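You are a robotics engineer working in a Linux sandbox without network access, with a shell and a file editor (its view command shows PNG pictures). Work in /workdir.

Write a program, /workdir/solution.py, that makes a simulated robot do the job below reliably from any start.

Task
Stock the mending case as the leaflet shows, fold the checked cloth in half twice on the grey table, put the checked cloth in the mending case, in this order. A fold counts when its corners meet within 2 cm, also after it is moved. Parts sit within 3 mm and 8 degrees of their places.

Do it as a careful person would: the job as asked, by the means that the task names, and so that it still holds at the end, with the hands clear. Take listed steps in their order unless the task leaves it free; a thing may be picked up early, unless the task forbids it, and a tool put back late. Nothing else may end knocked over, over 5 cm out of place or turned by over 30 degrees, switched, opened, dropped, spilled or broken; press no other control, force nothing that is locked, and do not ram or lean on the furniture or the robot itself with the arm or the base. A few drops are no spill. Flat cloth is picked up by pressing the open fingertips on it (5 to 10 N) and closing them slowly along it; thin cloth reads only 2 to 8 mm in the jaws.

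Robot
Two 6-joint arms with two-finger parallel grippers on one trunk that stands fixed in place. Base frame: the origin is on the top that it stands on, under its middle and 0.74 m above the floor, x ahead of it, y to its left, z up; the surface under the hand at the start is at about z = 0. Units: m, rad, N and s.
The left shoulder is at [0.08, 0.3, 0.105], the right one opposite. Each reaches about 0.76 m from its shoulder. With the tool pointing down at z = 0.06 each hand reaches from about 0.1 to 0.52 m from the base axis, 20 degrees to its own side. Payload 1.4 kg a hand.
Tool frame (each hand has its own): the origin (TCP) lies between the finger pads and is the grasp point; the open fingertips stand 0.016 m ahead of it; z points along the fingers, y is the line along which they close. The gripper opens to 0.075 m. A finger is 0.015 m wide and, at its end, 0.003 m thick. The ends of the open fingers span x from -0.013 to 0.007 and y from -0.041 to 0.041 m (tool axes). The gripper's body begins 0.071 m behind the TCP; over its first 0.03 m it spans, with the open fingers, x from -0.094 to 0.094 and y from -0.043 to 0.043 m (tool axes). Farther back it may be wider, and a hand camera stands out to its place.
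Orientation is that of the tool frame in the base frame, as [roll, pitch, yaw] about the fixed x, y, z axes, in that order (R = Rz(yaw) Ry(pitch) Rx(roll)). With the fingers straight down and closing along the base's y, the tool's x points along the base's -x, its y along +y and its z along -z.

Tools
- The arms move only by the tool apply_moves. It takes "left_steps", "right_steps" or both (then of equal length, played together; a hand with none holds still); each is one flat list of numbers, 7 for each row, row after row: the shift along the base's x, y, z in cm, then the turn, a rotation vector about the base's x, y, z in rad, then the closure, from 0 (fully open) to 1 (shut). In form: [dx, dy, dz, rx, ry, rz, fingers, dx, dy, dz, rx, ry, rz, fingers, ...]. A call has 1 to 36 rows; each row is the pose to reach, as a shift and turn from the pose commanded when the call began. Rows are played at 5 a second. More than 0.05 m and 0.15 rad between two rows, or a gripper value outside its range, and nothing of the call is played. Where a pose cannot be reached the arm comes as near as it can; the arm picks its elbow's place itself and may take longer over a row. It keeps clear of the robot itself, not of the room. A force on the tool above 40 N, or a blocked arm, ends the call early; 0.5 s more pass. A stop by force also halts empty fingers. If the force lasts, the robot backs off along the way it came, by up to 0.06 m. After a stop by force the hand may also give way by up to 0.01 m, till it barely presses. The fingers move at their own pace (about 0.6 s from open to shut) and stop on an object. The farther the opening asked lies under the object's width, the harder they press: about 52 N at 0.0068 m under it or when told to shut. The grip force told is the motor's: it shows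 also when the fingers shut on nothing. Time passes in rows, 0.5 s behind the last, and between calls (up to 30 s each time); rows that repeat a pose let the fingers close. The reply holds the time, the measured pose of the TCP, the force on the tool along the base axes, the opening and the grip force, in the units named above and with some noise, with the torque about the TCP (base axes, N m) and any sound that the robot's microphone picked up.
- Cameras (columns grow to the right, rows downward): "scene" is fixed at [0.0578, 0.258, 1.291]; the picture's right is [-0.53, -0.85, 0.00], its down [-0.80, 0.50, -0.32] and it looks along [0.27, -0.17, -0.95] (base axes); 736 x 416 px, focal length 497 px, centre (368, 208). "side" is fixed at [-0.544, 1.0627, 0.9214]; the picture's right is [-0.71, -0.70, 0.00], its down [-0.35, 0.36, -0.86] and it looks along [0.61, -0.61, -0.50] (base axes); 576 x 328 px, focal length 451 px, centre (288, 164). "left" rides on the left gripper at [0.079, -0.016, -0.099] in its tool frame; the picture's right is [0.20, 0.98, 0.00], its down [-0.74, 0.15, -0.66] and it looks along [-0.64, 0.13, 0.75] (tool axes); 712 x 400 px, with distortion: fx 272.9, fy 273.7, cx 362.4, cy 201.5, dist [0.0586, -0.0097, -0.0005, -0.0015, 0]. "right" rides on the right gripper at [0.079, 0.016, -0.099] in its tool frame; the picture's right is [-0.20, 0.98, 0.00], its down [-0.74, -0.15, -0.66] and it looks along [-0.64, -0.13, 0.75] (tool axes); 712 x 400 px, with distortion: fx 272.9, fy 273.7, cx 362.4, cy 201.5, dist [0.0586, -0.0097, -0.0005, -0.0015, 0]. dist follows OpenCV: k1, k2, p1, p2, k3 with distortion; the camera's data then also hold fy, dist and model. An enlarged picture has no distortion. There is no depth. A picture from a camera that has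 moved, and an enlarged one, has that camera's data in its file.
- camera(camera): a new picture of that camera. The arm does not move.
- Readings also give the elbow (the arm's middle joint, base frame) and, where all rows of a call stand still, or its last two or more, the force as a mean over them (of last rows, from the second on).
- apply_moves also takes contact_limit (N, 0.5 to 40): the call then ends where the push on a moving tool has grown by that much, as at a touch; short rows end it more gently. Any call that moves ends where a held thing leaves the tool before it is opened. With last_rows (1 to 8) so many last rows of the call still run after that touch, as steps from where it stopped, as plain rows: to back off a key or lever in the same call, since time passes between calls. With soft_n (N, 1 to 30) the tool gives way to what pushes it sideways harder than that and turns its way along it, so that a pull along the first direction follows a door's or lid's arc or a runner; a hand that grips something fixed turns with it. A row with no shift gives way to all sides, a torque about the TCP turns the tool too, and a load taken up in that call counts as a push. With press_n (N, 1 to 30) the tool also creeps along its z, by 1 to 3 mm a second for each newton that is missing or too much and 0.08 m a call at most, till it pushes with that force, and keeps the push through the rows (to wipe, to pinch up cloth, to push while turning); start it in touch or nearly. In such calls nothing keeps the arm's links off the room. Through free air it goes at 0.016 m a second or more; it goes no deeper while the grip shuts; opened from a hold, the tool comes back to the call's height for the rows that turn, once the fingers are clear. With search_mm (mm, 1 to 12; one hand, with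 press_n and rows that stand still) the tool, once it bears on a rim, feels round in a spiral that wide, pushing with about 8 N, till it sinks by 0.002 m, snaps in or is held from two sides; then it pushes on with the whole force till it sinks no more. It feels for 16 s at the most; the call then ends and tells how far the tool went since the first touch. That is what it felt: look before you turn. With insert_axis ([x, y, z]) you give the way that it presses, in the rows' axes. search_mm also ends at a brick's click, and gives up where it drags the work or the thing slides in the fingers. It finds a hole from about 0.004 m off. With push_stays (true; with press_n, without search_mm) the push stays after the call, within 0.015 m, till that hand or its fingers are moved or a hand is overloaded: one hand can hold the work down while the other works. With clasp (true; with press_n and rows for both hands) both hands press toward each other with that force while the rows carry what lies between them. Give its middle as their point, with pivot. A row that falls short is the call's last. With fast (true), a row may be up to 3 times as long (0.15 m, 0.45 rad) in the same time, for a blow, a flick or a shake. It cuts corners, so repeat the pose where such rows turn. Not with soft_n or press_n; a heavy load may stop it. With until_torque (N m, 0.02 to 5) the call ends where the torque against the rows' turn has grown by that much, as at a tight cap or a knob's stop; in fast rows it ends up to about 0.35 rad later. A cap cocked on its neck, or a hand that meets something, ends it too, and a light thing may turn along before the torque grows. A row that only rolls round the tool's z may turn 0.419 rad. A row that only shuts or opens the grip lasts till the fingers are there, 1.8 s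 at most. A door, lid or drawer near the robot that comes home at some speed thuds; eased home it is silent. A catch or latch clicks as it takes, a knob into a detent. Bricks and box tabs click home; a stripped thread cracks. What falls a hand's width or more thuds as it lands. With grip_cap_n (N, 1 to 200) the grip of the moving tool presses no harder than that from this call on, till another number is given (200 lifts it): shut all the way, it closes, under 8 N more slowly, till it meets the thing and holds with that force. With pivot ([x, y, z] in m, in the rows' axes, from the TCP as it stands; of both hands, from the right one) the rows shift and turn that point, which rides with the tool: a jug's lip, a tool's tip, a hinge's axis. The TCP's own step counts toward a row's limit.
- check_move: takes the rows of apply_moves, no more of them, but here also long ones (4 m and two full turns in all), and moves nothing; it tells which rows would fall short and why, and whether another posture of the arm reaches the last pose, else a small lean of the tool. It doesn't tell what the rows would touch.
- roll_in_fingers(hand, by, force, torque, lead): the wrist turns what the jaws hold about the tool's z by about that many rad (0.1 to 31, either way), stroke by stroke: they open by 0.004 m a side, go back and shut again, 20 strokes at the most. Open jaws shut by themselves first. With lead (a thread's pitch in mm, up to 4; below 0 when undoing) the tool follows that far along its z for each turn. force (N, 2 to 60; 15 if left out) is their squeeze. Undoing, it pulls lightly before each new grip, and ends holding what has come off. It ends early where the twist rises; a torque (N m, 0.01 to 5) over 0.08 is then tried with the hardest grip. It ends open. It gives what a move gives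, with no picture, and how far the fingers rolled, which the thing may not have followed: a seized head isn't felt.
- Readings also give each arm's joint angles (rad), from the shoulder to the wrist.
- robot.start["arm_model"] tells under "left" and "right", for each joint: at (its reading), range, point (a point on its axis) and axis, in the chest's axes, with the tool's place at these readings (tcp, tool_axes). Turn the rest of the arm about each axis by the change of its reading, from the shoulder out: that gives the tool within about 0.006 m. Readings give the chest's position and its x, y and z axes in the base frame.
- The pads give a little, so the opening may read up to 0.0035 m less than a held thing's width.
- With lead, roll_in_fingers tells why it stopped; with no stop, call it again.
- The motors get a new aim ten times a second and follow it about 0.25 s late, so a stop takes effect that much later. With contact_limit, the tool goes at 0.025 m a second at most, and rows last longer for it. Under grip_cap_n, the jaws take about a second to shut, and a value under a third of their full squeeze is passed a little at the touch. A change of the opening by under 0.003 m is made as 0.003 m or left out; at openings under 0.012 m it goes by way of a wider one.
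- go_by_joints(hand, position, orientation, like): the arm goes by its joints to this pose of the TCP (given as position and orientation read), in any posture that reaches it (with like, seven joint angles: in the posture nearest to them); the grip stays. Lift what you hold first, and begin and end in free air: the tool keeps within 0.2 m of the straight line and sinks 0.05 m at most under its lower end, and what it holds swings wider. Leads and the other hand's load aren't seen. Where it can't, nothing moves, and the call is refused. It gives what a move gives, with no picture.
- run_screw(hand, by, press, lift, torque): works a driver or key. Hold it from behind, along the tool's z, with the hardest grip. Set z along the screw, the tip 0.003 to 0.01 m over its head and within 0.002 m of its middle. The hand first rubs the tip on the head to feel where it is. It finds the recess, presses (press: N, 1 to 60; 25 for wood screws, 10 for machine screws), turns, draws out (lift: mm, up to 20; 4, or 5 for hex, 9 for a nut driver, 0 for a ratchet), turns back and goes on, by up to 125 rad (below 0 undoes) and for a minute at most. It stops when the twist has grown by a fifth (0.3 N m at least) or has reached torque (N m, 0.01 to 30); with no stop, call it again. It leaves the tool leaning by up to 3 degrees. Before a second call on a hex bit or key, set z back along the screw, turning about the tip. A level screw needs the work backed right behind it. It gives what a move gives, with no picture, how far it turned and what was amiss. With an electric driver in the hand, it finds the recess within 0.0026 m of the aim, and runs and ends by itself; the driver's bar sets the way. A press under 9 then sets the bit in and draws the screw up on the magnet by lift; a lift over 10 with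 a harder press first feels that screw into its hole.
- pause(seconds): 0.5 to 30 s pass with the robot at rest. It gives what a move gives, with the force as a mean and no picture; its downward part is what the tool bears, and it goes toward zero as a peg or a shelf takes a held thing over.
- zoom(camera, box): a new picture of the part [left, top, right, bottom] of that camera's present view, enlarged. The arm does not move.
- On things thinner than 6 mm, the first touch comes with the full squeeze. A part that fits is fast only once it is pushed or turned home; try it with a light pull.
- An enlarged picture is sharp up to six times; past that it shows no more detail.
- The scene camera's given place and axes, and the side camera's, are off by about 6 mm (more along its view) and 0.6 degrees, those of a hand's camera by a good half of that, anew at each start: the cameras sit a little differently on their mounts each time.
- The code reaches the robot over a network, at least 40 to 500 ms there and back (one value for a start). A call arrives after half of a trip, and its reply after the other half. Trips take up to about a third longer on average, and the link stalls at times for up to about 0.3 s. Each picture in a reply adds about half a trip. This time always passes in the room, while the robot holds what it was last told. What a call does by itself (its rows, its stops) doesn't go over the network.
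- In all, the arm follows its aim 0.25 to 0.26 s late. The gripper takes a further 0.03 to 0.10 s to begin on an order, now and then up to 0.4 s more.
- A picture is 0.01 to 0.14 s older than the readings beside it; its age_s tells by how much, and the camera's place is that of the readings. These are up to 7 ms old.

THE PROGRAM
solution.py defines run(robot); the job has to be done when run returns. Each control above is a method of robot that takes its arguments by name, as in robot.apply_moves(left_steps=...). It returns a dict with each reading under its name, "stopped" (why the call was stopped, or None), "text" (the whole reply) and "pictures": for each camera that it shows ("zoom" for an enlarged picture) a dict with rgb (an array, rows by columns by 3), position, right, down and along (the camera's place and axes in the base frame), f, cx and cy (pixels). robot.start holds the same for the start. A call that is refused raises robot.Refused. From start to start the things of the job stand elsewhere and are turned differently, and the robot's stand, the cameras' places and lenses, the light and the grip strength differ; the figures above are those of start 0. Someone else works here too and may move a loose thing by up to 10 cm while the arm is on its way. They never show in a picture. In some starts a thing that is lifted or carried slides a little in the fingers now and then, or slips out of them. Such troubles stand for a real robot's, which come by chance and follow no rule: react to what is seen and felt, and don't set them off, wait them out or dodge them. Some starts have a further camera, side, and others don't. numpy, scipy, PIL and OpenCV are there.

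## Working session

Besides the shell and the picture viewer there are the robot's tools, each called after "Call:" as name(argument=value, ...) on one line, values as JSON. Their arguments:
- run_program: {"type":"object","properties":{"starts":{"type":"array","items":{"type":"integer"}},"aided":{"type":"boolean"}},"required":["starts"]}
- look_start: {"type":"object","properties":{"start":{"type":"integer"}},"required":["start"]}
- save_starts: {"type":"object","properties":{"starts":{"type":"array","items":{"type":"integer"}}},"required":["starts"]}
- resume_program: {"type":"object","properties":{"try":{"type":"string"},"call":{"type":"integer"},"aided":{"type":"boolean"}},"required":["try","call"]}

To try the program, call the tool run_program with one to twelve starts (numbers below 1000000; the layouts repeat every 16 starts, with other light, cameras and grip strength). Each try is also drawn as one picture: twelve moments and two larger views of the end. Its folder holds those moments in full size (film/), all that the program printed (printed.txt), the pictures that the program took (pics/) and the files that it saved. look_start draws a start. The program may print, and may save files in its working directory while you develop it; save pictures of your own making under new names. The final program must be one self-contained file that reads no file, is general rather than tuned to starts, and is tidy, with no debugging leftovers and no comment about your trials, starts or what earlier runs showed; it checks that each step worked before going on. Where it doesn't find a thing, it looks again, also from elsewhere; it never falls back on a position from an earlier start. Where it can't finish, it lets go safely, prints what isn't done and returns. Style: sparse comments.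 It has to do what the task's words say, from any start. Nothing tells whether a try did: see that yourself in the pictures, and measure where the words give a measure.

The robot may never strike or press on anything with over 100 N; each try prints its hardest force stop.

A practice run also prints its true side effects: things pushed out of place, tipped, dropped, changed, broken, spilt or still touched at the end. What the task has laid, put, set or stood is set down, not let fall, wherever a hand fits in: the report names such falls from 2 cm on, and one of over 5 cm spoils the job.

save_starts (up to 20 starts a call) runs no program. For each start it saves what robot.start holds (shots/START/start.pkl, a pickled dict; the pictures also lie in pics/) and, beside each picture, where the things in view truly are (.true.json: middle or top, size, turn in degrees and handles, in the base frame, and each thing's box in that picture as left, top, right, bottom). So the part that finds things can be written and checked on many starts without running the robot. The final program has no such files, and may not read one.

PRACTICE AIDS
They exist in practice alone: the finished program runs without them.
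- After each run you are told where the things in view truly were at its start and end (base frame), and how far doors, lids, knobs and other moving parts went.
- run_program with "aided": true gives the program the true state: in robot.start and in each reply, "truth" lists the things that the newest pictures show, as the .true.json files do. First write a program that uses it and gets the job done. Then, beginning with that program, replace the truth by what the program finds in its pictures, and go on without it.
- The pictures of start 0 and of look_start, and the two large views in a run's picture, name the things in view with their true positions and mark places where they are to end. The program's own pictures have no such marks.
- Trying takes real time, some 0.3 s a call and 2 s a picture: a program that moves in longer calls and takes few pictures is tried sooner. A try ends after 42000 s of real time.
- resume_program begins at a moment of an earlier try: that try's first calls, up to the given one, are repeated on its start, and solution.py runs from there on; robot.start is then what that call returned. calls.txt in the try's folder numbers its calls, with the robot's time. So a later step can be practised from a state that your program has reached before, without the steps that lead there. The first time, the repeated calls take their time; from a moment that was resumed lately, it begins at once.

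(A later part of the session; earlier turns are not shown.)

View /workdir/v/a.png

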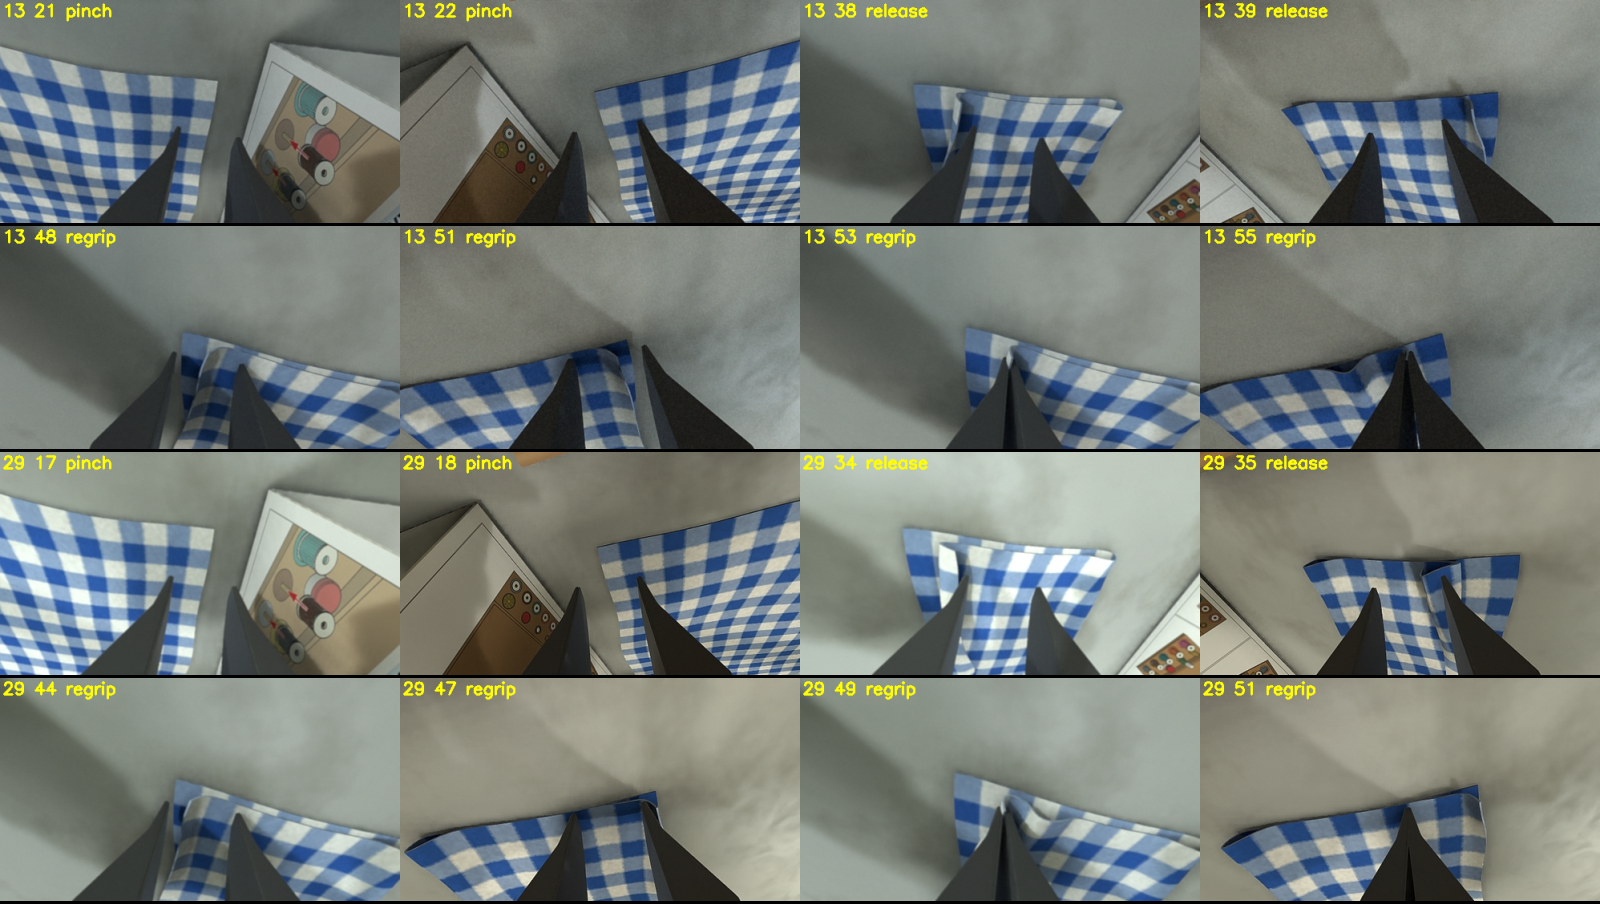

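```bash
cd /workdir && cat > wv.py <<'E'
"""wv.py RUNGLOB cols width expr [crop]: montage of views with true cloth corners; expr over who, cam, k, n"""
from devlib import *
ims=[]
for d in sorted(glob.glob(f'/workdir/runs/{sys.argv[1]}'),key=lambda d:int(d.split('start')[1])):
    cnt={}; tcase=truecase(int(d.split('start')[1]))
    for m in runviews(d.split('/')[-1]):
        who=[w for w in m['who'] if not w.startswith('<')][-1]; cam=m['camera']; k=cnt[who]=cnt.get(who,-1)+1; n=m['n']
        if eval(sys.argv[4]):
            im=cv2.imread(m['file']); h,w=im.shape[:2]
            for c in m['truth']:
                if 'own_corners' in c and m['case'] is not None:
                    for uv,col in zip(load(m).project(apply(m['case']@inverse(tcase),c['own_corners'])),((0,0,255),(0,255,0),(0,255,255),(255,0,255))): dots(im,uv,col,3)
            if sys.argv[5:] and cam!='scene': im=im[:int(h*.7),int(w*.15):int(w*.85)].copy()
            cv2.putText(im,f"{d.split('start')[1]} {n} {who}",(3,20),0,.7,(0,255,255),2); ims.append(im)
mont(ims,'v/a.png',int(sys.argv[2]),int(sys.argv[3])); print(len(ims))
E
python3 wv.py '036_start13' 4 450 "cam!='scene' and ((who=='regrip' and k<4) or (who=='pinch' and k<2) or (who=='relay'))" crop
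```

```text
10
```

View /workdir/v/a.png

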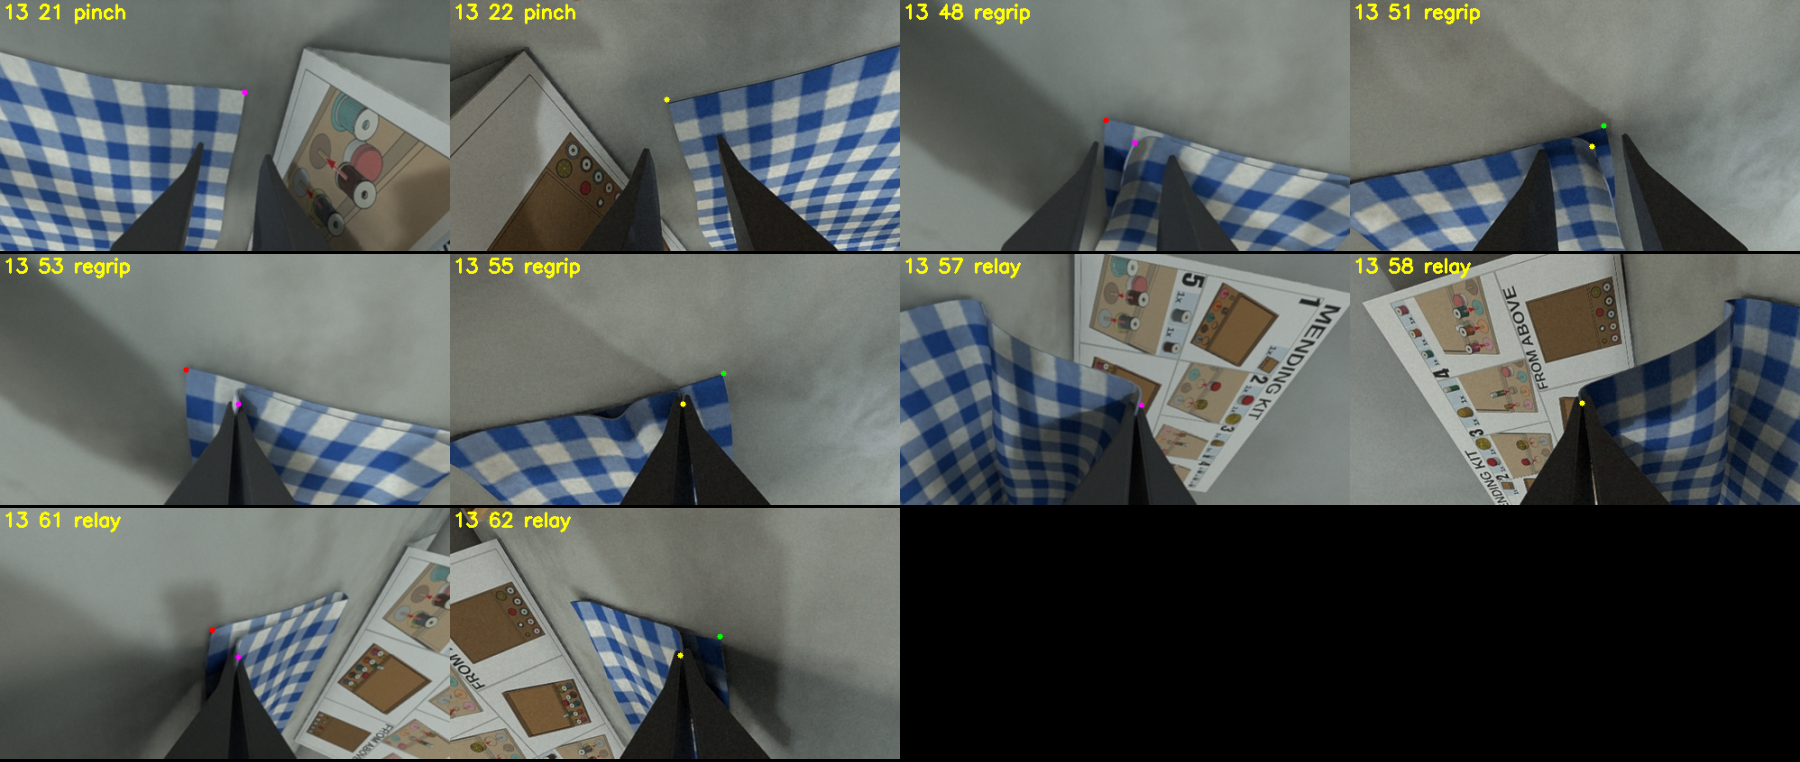

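```bash
cd /workdir && python3 - <<'E'
s=open('x/flip.py').read()
s=s.replace("smooth(rig,U,far[:3,0]); regrip","smooth(rig,U,far[:3,0]); C=tc(rig); U={a:shifted(t,((C[pairs[a][1]]-tip(t))@far[:3,0]-.034)*far[:3,0]) for a,t in U.items()}; regrip")
open('x/flip.py','w').write(s)
s=open('x/erase.py').read()
s=s.replace(".04,.025",".045,.025").replace(",.01),.04)",",.01),.045)").replace("T(a,.04),","T(a,.045),").replace("linspace(.04,","linspace(.045,")
s=s.replace("[shifted(backed(a.goal,.012),.015*onward),shifted(a.goal,.04*onward+.05*Z)]","[shifted(backed(a.goal,.015),.006*onward),shifted(a.goal,.015*onward+.05*Z)]")
open('x/erase.py','w').write(s)
E
cat > x/c9.py <<'E'

def run(robot):
  try:
    n,rig=ready(robot); i=n//16; P.update(dir=-1,inset=.02,tilt2=.3,k1=.028,k2=.025,off2=(.058,.04,0)[i%3],shift=0); GATHER[2]=.035; E.update(tilt=.55,drop=.016,k=.012); f=Folder(rig)
    f.survey(); fold1(f); save_state(f,rig,'fold1'); E.update([dict(tilt=.85,drop=.008,k=.006),{}][i%2]); fold2(f); save_state(f,rig,'fold2'); stow(f)
  except Exception as e: dev('CRASH',repr(e),[x.name for x in traceback.extract_tb(e.__traceback__)])
E
python3 bx.py x/peek.py x/flip.py x/erase.py x/c9.py
```

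```text
2025 lines
```

Call:
run_program(starts=[13,29,45,61,77,93], aided=true)

```text
start 13: the program ran to its end; ended at 275 s after 144 calls; force stops 0; side effects: none; picture: runs/037_start13/film.png
truly, at the start (base frame, m): cotton spool middle [0.056, -0.473, 0.017], turned -27.0 degrees; cotton spool middle [0.288, -0.62, 0.017], turned 107.0 degrees; cotton spool middle [0.468, -0.498, 0.017], turned 150.0 degrees; cotton spool middle [0.14, -0.47, 0.017], turned 128.0 degrees; cotton spool middle [0.198, -0.545, 0.017], turned -156.0 degrees; pin pot middle [0.396, -0.567, 0.013], turned 113.0 degrees; thimble middle [0.585, -0.343, 0.011], turned 150.0 degrees; needle tube middle [0.487, -0.581, 0.031], turned -117.0 degrees; tape measure middle [0.256, -0.475, 0.008], turned 70.0 degrees; checked cloth middle [0.334, 0.066, 0.001], its own corners [[0.168, 0.244, 0.002], [0.159, -0.089, 0.001], [0.491, -0.105, 0.001], [0.5, 0.229, 0.001]], 100% lying open; grey table top [0.298, -0.07, 0.0], turned -90.0 degrees; mending case top [0.391, -0.292, 0.005], turned -90.0 degrees; mending kit leaflet middle [0.613, 0.055, 0.143], turned -87.0 degrees
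truly, at the end (base frame, m): cotton spool middle [0.056, -0.473, 0.017], turned -27.0 degrees; cotton spool middle [0.288, -0.62, 0.017], turned 107.0 degrees; cotton spool middle [0.468, -0.498, 0.017], turned 150.0 degrees; cotton spool middle [0.14, -0.47, 0.017], turned 128.0 degrees; cotton spool middle [0.198, -0.545, 0.017], turned -156.0 degrees; pin pot middle [0.396, -0.567, 0.013], turned 113.0 degrees; thimble middle [0.585, -0.343, 0.011], turned 150.0 degrees; needle tube middle [0.487, -0.581, 0.031], turned -117.0 degrees; tape measure middle [0.256, -0.475, 0.008], turned 70.0 degrees; checked cloth middle [0.383, -0.29, 0.013], its own corners [[0.302, -0.202, 0.006], [0.306, -0.206, 0.016], [0.311, -0.194, 0.016], [0.29, -0.303, 0.017]], 25% lying open; grey table top [0.298, -0.07, 0.0], turned -90.0 degrees; mending case top [0.391, -0.292, 0.005], turned -90.0 degrees; mending kit leaflet middle [0.613, 0.055, 0.143], turned -87.0 degrees

start 29: the program ran to its end; ended at 262 s after 142 calls; force stops 0; side effects: none; picture: runs/037_start29/film.png
truly, at the start (base frame, m): cotton spool middle [0.056, -0.473, 0.017], turned -27.0 degrees; cotton spool middle [0.288, -0.62, 0.017], turned 107.0 degrees; cotton spool middle [0.468, -0.498, 0.017], turned 150.0 degrees; cotton spool middle [0.14, -0.47, 0.017], turned 128.0 degrees; cotton spool middle [0.198, -0.545, 0.017], turned -156.0 degrees; pin pot middle [0.396, -0.567, 0.013], turned 113.0 degrees; thimble middle [0.585, -0.343, 0.011], turned 150.0 degrees; needle tube middle [0.487, -0.581, 0.031], turned -117.0 degrees; tape measure middle [0.256, -0.475, 0.008], turned 70.0 degrees; checked cloth middle [0.334, 0.066, 0.001], its own corners [[0.168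, 0.244, 0.002], [0.159, -0.089, 0.001], [0.491, -0.105, 0.001], [0.5, 0.229, 0.001]], 100% lying open; grey table top [0.298, -0.07, 0.0], turned -90.0 degrees; mending case top [0.391, -0.292, 0.005], turned -90.0 degrees; mending kit leaflet middle [0.613, 0.055, 0.143], turned -87.0 degrees
truly, at the end (base frame, m): cotton spool middle [0.056, -0.473, 0.017], turned -27.0 degrees; cotton spool middle [0.288, -0.62, 0.017], turned 107.0 degrees; cotton spool middle [0.468, -0.498, 0.017], turned 150.0 degrees; cotton spool middle [0.14, -0.47, 0.017], turned 128.0 degrees; cotton spool middle [0.198, -0.545, 0.017], turned -156.0 degrees; pin pot middle [0.396, -0.567, 0.013], turned 113.0 degrees; thimble middle [0.585, -0.343, 0.011], turned 150.0 degrees; needle tube middle [0.487, -0.581, 0.031], turned -117.0 degrees; tape measure middle [0.256, -0.475, 0.008], turned 70.0 degrees; checked cloth middle [0.387, -0.291, 0.011], its own corners [[0.333, -0.193, 0.006], [0.326, -0.227, 0.031], [0.342, -0.182, 0.027], [0.319, -0.222, 0.006]], 26% lying open; grey table top [0.298, -0.07, 0.0], turned -90.0 degrees; mending case top [0.391, -0.292, 0.005], turned -90.0 degrees

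start 45: the program ran to its end; ended at 261 s after 144 calls; force stops 0; side effects: none; picture: runs/037_start45/film.png
truly, at the start (base frame, m): cotton spool middle [0.056, -0.473, 0.017], turned -27.0 degrees; cotton spool middle [0.288, -0.62, 0.017], turned 107.0 degrees; cotton spool middle [0.468, -0.498, 0.017], turned 150.0 degrees; cotton spool middle [0.14, -0.47, 0.017], turned 128.0 degrees; cotton spool middle [0.198, -0.545, 0.017], turned -156.0 degrees; pin pot middle [0.396, -0.567, 0.013], turned 113.0 degrees; thimble middle [0.585, -0.343, 0.011], turned 150.0 degrees; needle tube middle [0.487, -0.581, 0.031], turned -117.0 degrees; tape measure middle [0.256, -0.475, 0.008], turned 70.0 degrees; checked cloth middle [0.334, 0.066, 0.001], its own corners [[0.168, 0.244, 0.002], [0.159, -0.089, 0.001], [0.491, -0.105, 0.001], [0.5, 0.229, 0.001]], 100% lying open; grey table top [0.298, -0.07, 0.0], turned -90.0 degrees; mending case top [0.391, -0.292, 0.005], turned -90.0 degrees; mending kit leaflet middle [0.613, 0.055, 0.143], turned -87.0 degrees
truly, at the end (base frame, m): cotton spool middle [0.056, -0.473, 0.017], turned -27.0 degrees; cotton spool middle [0.288, -0.62, 0.017], turned 107.0 degrees; cotton spool middle [0.468, -0.498, 0.017], turned 150.0 degrees; cotton spool middle [0.14, -0.47, 0.017], turned 128.0 degrees; cotton spool middle [0.198, -0.545, 0.017], turned -156.0 degrees; pin pot middle [0.396, -0.567, 0.013], turned 113.0 degrees; thimble middle [0.585, -0.343, 0.011], turned 150.0 degrees; needle tube middle [0.487, -0.581, 0.031], turned -117.0 degrees; tape measure middle [0.256, -0.475, 0.008], turned 70.0 degrees; checked cloth middle [0.388, -0.301, 0.013], its own corners [[0.307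, -0.207, 0.006], [0.298, -0.228, 0.007], [0.344, -0.191, 0.014], [0.29, -0.305, 0.014]], 27% lying open; grey table top [0.298, -0.07, 0.0], turned -90.0 degrees; mending case top [0.391, -0.292, 0.005], turned -90.0 degrees

start 61: the program ran to its end; ended at 264 s after 143 calls; force stops 0; side effects: none; picture: runs/037_start61/film.png
truly, at the start (base frame, m): cotton spool middle [0.056, -0.473, 0.017], turned -27.0 degrees; cotton spool middle [0.288, -0.62, 0.017], turned 107.0 degrees; cotton spool middle [0.468, -0.498, 0.017], turned 150.0 degrees; cotton spool middle [0.14, -0.47, 0.017], turned 128.0 degrees; cotton spool middle [0.198, -0.545, 0.017], turned -156.0 degrees; pin pot middle [0.396, -0.567, 0.013], turned 113.0 degrees; thimble middle [0.585, -0.343, 0.011], turned 150.0 degrees; needle tube middle [0.487, -0.581, 0.031], turned -117.0 degrees; tape measure middle [0.256, -0.475, 0.008], turned 70.0 degrees; checked cloth middle [0.334, 0.066, 0.001], its own corners [[0.168, 0.244, 0.002], [0.159, -0.089, 0.001], [0.491, -0.105, 0.001], [0.5, 0.229, 0.001]], 100% lying open; grey table top [0.298, -0.07, 0.0], turned -90.0 degrees; mending case top [0.391, -0.292, 0.005], turned -90.0 degrees; mending kit leaflet middle [0.613, 0.055, 0.143], turned -87.0 degrees
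truly, at the end (base frame, m): cotton spool middle [0.056, -0.473, 0.017], turned -27.0 degrees; cotton spool middle [0.288, -0.62, 0.017], turned 107.0 degrees; cotton spool middle [0.468, -0.498, 0.017], turned 150.0 degrees; cotton spool middle [0.14, -0.47, 0.017], turned 128.0 degrees; cotton spool middle [0.198, -0.545, 0.017], turned -156.0 degrees; pin pot middle [0.396, -0.567, 0.013], turned 113.0 degrees; thimble middle [0.585, -0.343, 0.011], turned 150.0 degrees; needle tube middle [0.487, -0.581, 0.031], turned -117.0 degrees; tape measure middle [0.256, -0.475, 0.008], turned 70.0 degrees; checked cloth middle [0.376, -0.286, 0.013], its own corners [[0.288, -0.2, 0.006], [0.288, -0.218, 0.012], [0.298, -0.196, 0.015], [0.281, -0.305, 0.015]], 25% lying open; grey table top [0.298, -0.07, 0.0], turned -90.0 degrees; mending case top [0.391, -0.292, 0.005], turned -90.0 degrees

start 77: the program ran to its end; ended at 249 s after 146 calls; force stops 0; side effects: none; picture: runs/037_start77/film.png
truly, at the start (base frame, m): cotton spool middle [0.056, -0.473, 0.017], turned -27.0 degrees; cotton spool middle [0.288, -0.62, 0.017], turned 107.0 degrees; cotton spool middle [0.468, -0.498, 0.017], turned 150.0 degrees; cotton spool middle [0.14, -0.47, 0.017], turned 128.0 degrees; cotton spool middle [0.198, -0.545, 0.017], turned -156.0 degrees; pin pot middle [0.396, -0.567, 0.013], turned 113.0 degrees; thimble middle [0.585, -0.343, 0.011], turned 150.0 degrees; needle tube middle [0.487, -0.581, 0.031], turned -117.0 degrees; tape measure middle [0.256, -0.475, 0.008], turned 70.0 degrees; checked cloth middle [0.334, 0.066, 0.001], its own corners [[0.168, 0.244, 0.002], [0.159, -0.089, 0.001], [0.491, -0.105, 0.001], [0.5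, 0.229, 0.001]], 100% lying open; grey table top [0.298, -0.07, 0.0], turned -90.0 degrees; mending case top [0.391, -0.292, 0.005], turned -90.0 degrees; mending kit leaflet middle [0.613, 0.055, 0.143], turned -87.0 degrees
truly, at the end (base frame, m): cotton spool middle [0.056, -0.473, 0.017], turned -27.0 degrees; cotton spool middle [0.288, -0.62, 0.017], turned 107.0 degrees; cotton spool middle [0.468, -0.498, 0.017], turned 150.0 degrees; cotton spool middle [0.14, -0.47, 0.017], turned 128.0 degrees; cotton spool middle [0.198, -0.545, 0.017], turned -156.0 degrees; pin pot middle [0.396, -0.567, 0.013], turned 113.0 degrees; thimble middle [0.585, -0.343, 0.011], turned 150.0 degrees; needle tube middle [0.487, -0.581, 0.031], turned -117.0 degrees; tape measure middle [0.256, -0.475, 0.008], turned 70.0 degrees; checked cloth middle [0.387, -0.285, 0.013], its own corners [[0.312, -0.187, 0.007], [0.315, -0.199, 0.014], [0.329, -0.187, 0.019], [0.287, -0.298, 0.017]], 25% lying open; grey table top [0.298, -0.07, 0.0], turned -90.0 degrees; mending case top [0.391, -0.292, 0.005], turned -90.0 degrees; mending kit leaflet middle [0.613, 0.055, 0.143], turned -87.0 degrees

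start 93: the program ran to its end; ended at 259 s after 143 calls; force stops 0; side effects: none; picture: runs/037_start93/film.png
truly, at the start (base frame, m): cotton spool middle [0.056, -0.473, 0.017], turned -27.0 degrees; cotton spool middle [0.288, -0.62, 0.017], turned 107.0 degrees; cotton spool middle [0.468, -0.498, 0.017], turned 150.0 degrees; cotton spool middle [0.14, -0.47, 0.017], turned 128.0 degrees; cotton spool middle [0.198, -0.545, 0.017], turned -156.0 degrees; pin pot middle [0.396, -0.567, 0.013], turned 113.0 degrees; thimble middle [0.585, -0.343, 0.011], turned 150.0 degrees; needle tube middle [0.487, -0.581, 0.031], turned -117.0 degrees; tape measure middle [0.256, -0.475, 0.008], turned 70.0 degrees; checked cloth middle [0.334, 0.066, 0.001], its own corners [[0.168, 0.244, 0.002], [0.159, -0.089, 0.001], [0.491, -0.105, 0.001], [0.5, 0.229, 0.001]], 100% lying open; grey table top [0.298, -0.07, 0.0], turned -90.0 degrees; mending case top [0.391, -0.292, 0.005], turned -90.0 degrees; mending kit leaflet middle [0.613, 0.055, 0.143], turned -87.0 degrees
truly, at the end (base frame, m): cotton spool middle [0.288, -0.62, 0.017], turned 107.0 degrees; cotton spool middle [0.468, -0.498, 0.017], turned 150.0 degrees; cotton spool middle [0.14, -0.47, 0.017], turned 128.0 degrees; cotton spool middle [0.198, -0.545, 0.017], turned -156.0 degrees; pin pot middle [0.396, -0.567, 0.013], turned 113.0 degrees; thimble middle [0.585, -0.343, 0.011], turned 150.0 degrees; needle tube middle [0.487, -0.581, 0.031], turned -117.0 degrees; tape measure middle [0.256, -0.475, 0.008], turned 70.0 degrees; checked cloth middle [0.377, -0.291, 0.01], its own corners [[0.3, -0.199, 0.006], [0.3, -0.224, 0.012], [0.307, -0.207, 0.009], [0.298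, -0.208, 0.008]], 26% lying open; grey table top [0.298, -0.07, 0.0], turned -90.0 degrees; mending case top [0.391, -0.292, 0.005], turned -90.0 degrees
```

```bash
cd /workdir && ./cg 037 | grep -Ev "^(down|open|astride|shut|laid) " | sed 's/^\(sheet[^|]*\)|.*| max/\1 max/'
```

```text
== 13
GAP 2.8 2.6
smooth | 03:14,-5 z2,13 12:4,1 z1,12 | max 18 0.016 0.52
GAP 0.0 1.6
held [-86.4 -168.9 -61. ] [5.9 -0.2 6. ]
down2 | 03:-6,-107 z2,12 12:11,2 z1,31 | max 107 0.031 0.51
ERASED | 03:-6,-107 z2,12 12:4,6 z1,8 | max 107 0.023 0.51
sheet [312. 61.] 0.01 [173. 344.] 0.89  max 107 0.023 0.51
GAP 4.2
smooth | @221,237 3,22,1 11,24,17 12,31,12 -26,-77,11 | max 114 0.034 0.24
GAP 2.8
held [20.8 -1. 7.8]
down2 | @223,232 3,26,1 12,24,23 14,22,19 -28,-72,11 | max 104 0.032 0.24
ERASED | @222,235 4,23,1 8,26,14 14,27,14 -26,-75,12 | max 109 0.032 0.24
sheet [301. 161.] 1.38 [172. 176.] 0.82  max 109 0.032 0.24
sheet [390. -37.] 1.56 [173. 176.] 0.82  max 109 0.032 0.25
GAP 2.8
sheet [390. -293.] 0.04 [170. 180.] 0.85  max 111 0.039 0.25
== 29
GAP 2.6 2.6
smooth | 03:11,-4 z2,13 12:0,1 z1,13 | max 16 0.016 0.52
GAP 1.2 1.6
held [8.3 6.3 22.4] [9.7 1. 7. ]
down2 | 03:22,-19 z2,20 12:8,-3 z1,29 | max 34 0.029 0.53
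ERASED | 03:-4,-10 z2,9 12:-2,-6 z1,5 | max 12 0.015 0.55
sheet [324. 78.] 0.04 [173. 345.] 0.93  max 12 0.015 0.55
GAP 3.2
smooth | @242,238 4,6,1 -4,-15,22 9,34,2 -8,-24,1 | max 60 0.035 0.26
GAP 0.4
held [43.5 150. -43.4]
down2 | @242,238 4,6,1 -4,-15,22 10,32,8 -8,-24,1 | max 59 0.035 0.26
ERASED | @242,238 4,6,1 -4,-15,22 10,32,8 -8,-24,1 | max 59 0.035 0.26
sheet [314. 182.] 1.55 [196. 170.] 0.79  max 59 0.035 0.26
sheet [365. 0.] 0.77 [170. 199.] 0.78  max 59 0.035 0.27
GAP 8.1
sheet [395. -267.] 1.48 [186. 167.] 0.83  max 50 0.039 0.26
== 45
GAP 2.7 2.9
smooth | 03:15,-5 z2,13 12:4,1 z1,13 | max 19 0.016 0.52
GAP 0.0 1.6
held [-87.8 -170. -62.4] [6.7 -0.6 6.5]
down2 | 03:-9,-107 z2,12 12:11,-1 z1,31 | max 107 0.031 0.49
ERASED | 03:-9,-107 z2,12 12:5,2 z1,8 | max 107 0.022 0.5
sheet [322. 60.] 1.57 [347. 174.] 0.90  max 107 0.022 0.5
GAP 3.4
smooth | 238,249,2 236,236,6 274,267,15 226,146,10 | max 104 0.041 0.26
GAP 0.0
held [90.2 169.2 -43.2]
down2 | 237,248,2 237,235,3 273,265,17 226,146,9 | max 102 0.04 0.26
ERASED | 237,248,2 237,235,3 273,265,17 226,146,9 | max 102 0.04 0.26
sheet [315. 169.] 0.06 [179. 182.] 0.84  max 102 0.04 0.26
sheet [382. -30.] 1.57 [185. 180.] 0.84  max 102 0.039 0.26
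GAP 3.5
sheet [378. -297.] 0.01 [177. 189.] 0.86  max 99 0.039 0.27
== 61
GAP 2.7 2.7
smooth | 03:14,-5 z2,13 12:3,1 z1,13 | max 18 0.016 0.52
GAP 0.0 1.8
held [-81.8 -170.3 -61.3] [7.3 -0.3 7.5]
down2 | 03:-8,-103 z2,12 12:12,2 z1,28 | max 103 0.029 0.51
ERASED | 03:-8,-103 z2,12 12:6,6 z1,9 | max 103 0.023 0.51
sheet [318. 73.] 1.57 [340. 172.] 0.90  max 103 0.023 0.51
GAP 4.2
smooth | @242,238 3,24,1 8,22,17 11,27,14 -23,-73,11 | max 105 0.032 0.24
GAP 2.4
held [20.7 0.5 4.3]
down2 | @242,234 2,28,2 8,20,33 12,19,29 -24,-68,11 | max 99 0.037 0.24
ERASED | @242,238 3,24,1 6,22,11 13,26,10 -23,-72,11 | max 105 0.03 0.25
sheet [308. 179.] 1.40 [168. 179.] 0.82  max 105 0.03 0.25
sheet [379. -20.] 1.56 [169. 178.] 0.83  max 105 0.03 0.25
GAP 3.3
sheet [366. -272.] 0.11 [175. 174.] 0.84  max 110 0.038 0.25
== 77
GAP 2.6 2.6
smooth | 03:12,-2 z2,13 12:-1,2 z1,13 | max 16 0.016 0.52
GAP 0.0 1.6
held [-97.6 -172. -65.4] [5.2 -0.7 5.4]
down2 | 03:-10,-119 z2,11 12:10,4 z1,32 | max 119 0.032 0.5
ERASED | 03:-10,-119 z2,11 12:3,7 z1,7 | max 119 0.024 0.5
sheet [319. 75.] 0.01 [180. 338.] 0.88  max 119 0.024 0.5
GAP 3.8
smooth | 230,252,1 236,259,13 241,262,5 197,142,10 | max 115 0.034 0.24
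GAP 2.9
held [32.7 2.7 1.2]
down2 | 229,250,2 237,256,21 258,250,4 196,142,11 | max 113 0.038 0.24
ERASED | @225,224 4,26,1 6,28,14 20,27,7 -29,-82,11 | max 119 0.035 0.24
sheet [304. 171.] 1.43 [169. 180.] 0.81  max 119 0.035 0.24
sheet [392. -19.] 1.55 [168. 179.] 0.83  max 118 0.031 0.25
GAP 8.0
sheet [392. -272.] 1.49 [171. 175.] 0.84  max 118 0.038 0.25
== 93
GAP 2.5 2.7
smooth | 03:8,-5 z2,13 12:0,0 z1,12 | max 14 0.015 0.53
GAP 1.5 1.7
held [9.9 3. 7.8] [7. 0.1 6.3]
down2 | 03:11,-11 z2,26 12:9,0 z1,29 | max 29 0.029 0.53
ERASED | 03:-1,-8 z2,7 12:0,-4 z1,6 | max 9 0.015 0.54
sheet [323. 81.] 0.04 [176. 347.] 0.91  max 9 0.015 0.54
GAP 3.4
smooth | @261,204 -17,22,1 48,-64,5 -14,28,1 -18,14,2 | max 111 0.031 0.27
GAP 2.9
held [6.3 32.7 66.6]
down2 | @266,205 -20,22,1 51,-57,13 -11,21,11 -21,14,5 | max 106 0.036 0.26
ERASED | @266,204 -20,23,1 52,-60,5 -12,21,3 -20,15,3 | max 109 0.027 0.26
sheet [333. 160.] 0.08 [174. 172.] 0.92  max 109 0.027 0.26
sheet [386. -8.] 0.01 [176. 172.] 0.92  max 110 0.027 0.26
GAP 4.2
sheet [381. -281.] 1.53 [178. 172.] 0.92  max 25 0.032 0.26
```

```bash
cd /workdir && cat > ov.py <<'E'
"""ov.py RUNGLOB cols expr [half]: top-down rectified scene views round the cloth"""
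from devlib import *
ims=[]; half=float(sys.argv[4]) if sys.argv[4:] else .14
for d in sorted(glob.glob(f'/workdir/runs/{sys.argv[1]}'),key=lambda d:int(d.split('start')[1])):
    cnt={}; tcase=truecase(int(d.split('start')[1]))
    for m in runviews(d.split('/')[-1]):
        names=[w for w in m['who'] if not w.startswith('<')]; who=names[-1]; cam=m['camera']; k=cnt[who]=cnt.get(who,-1)+1; n=m['n']
        if eval(sys.argv[3]):
            c=[c for c in m['truth'] if 'own_corners' in c]; v=load(m)
            if not c: continue
            F=m['case']@inverse(tcase); mid=apply(F,c[0]['centre']); a=np.linspace(half,-half,300)
            uv=v.project(flat(mid)+grid(a,a,[.003])).reshape(300,300,2).astype(np.float32); im=cv2.remap(bgr(v),uv-.5,None,cv2.INTER_LINEAR)
            for p,col in zip(apply(F,c[0]['own_corners']),((0,0,255),(0,255,0),(0,255,255),(255,0,255))): dots(im,((half-(p-mid)[1::-1])/2/half*299),col,2)
            cv2.putText(im,f"{d.split('start')[1]} {n} {who}",(3,14),0,.45,(0,255,255),1); ims.append(im)
mont(ims,'v/a.png',int(sys.argv[2]),300); print(len(ims))
E
python3 ov.py '037_*' 6 "who=='survey' and ('fold2' in names or ('stow' in names and 'slide' not in names))"
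```

```text
12
```

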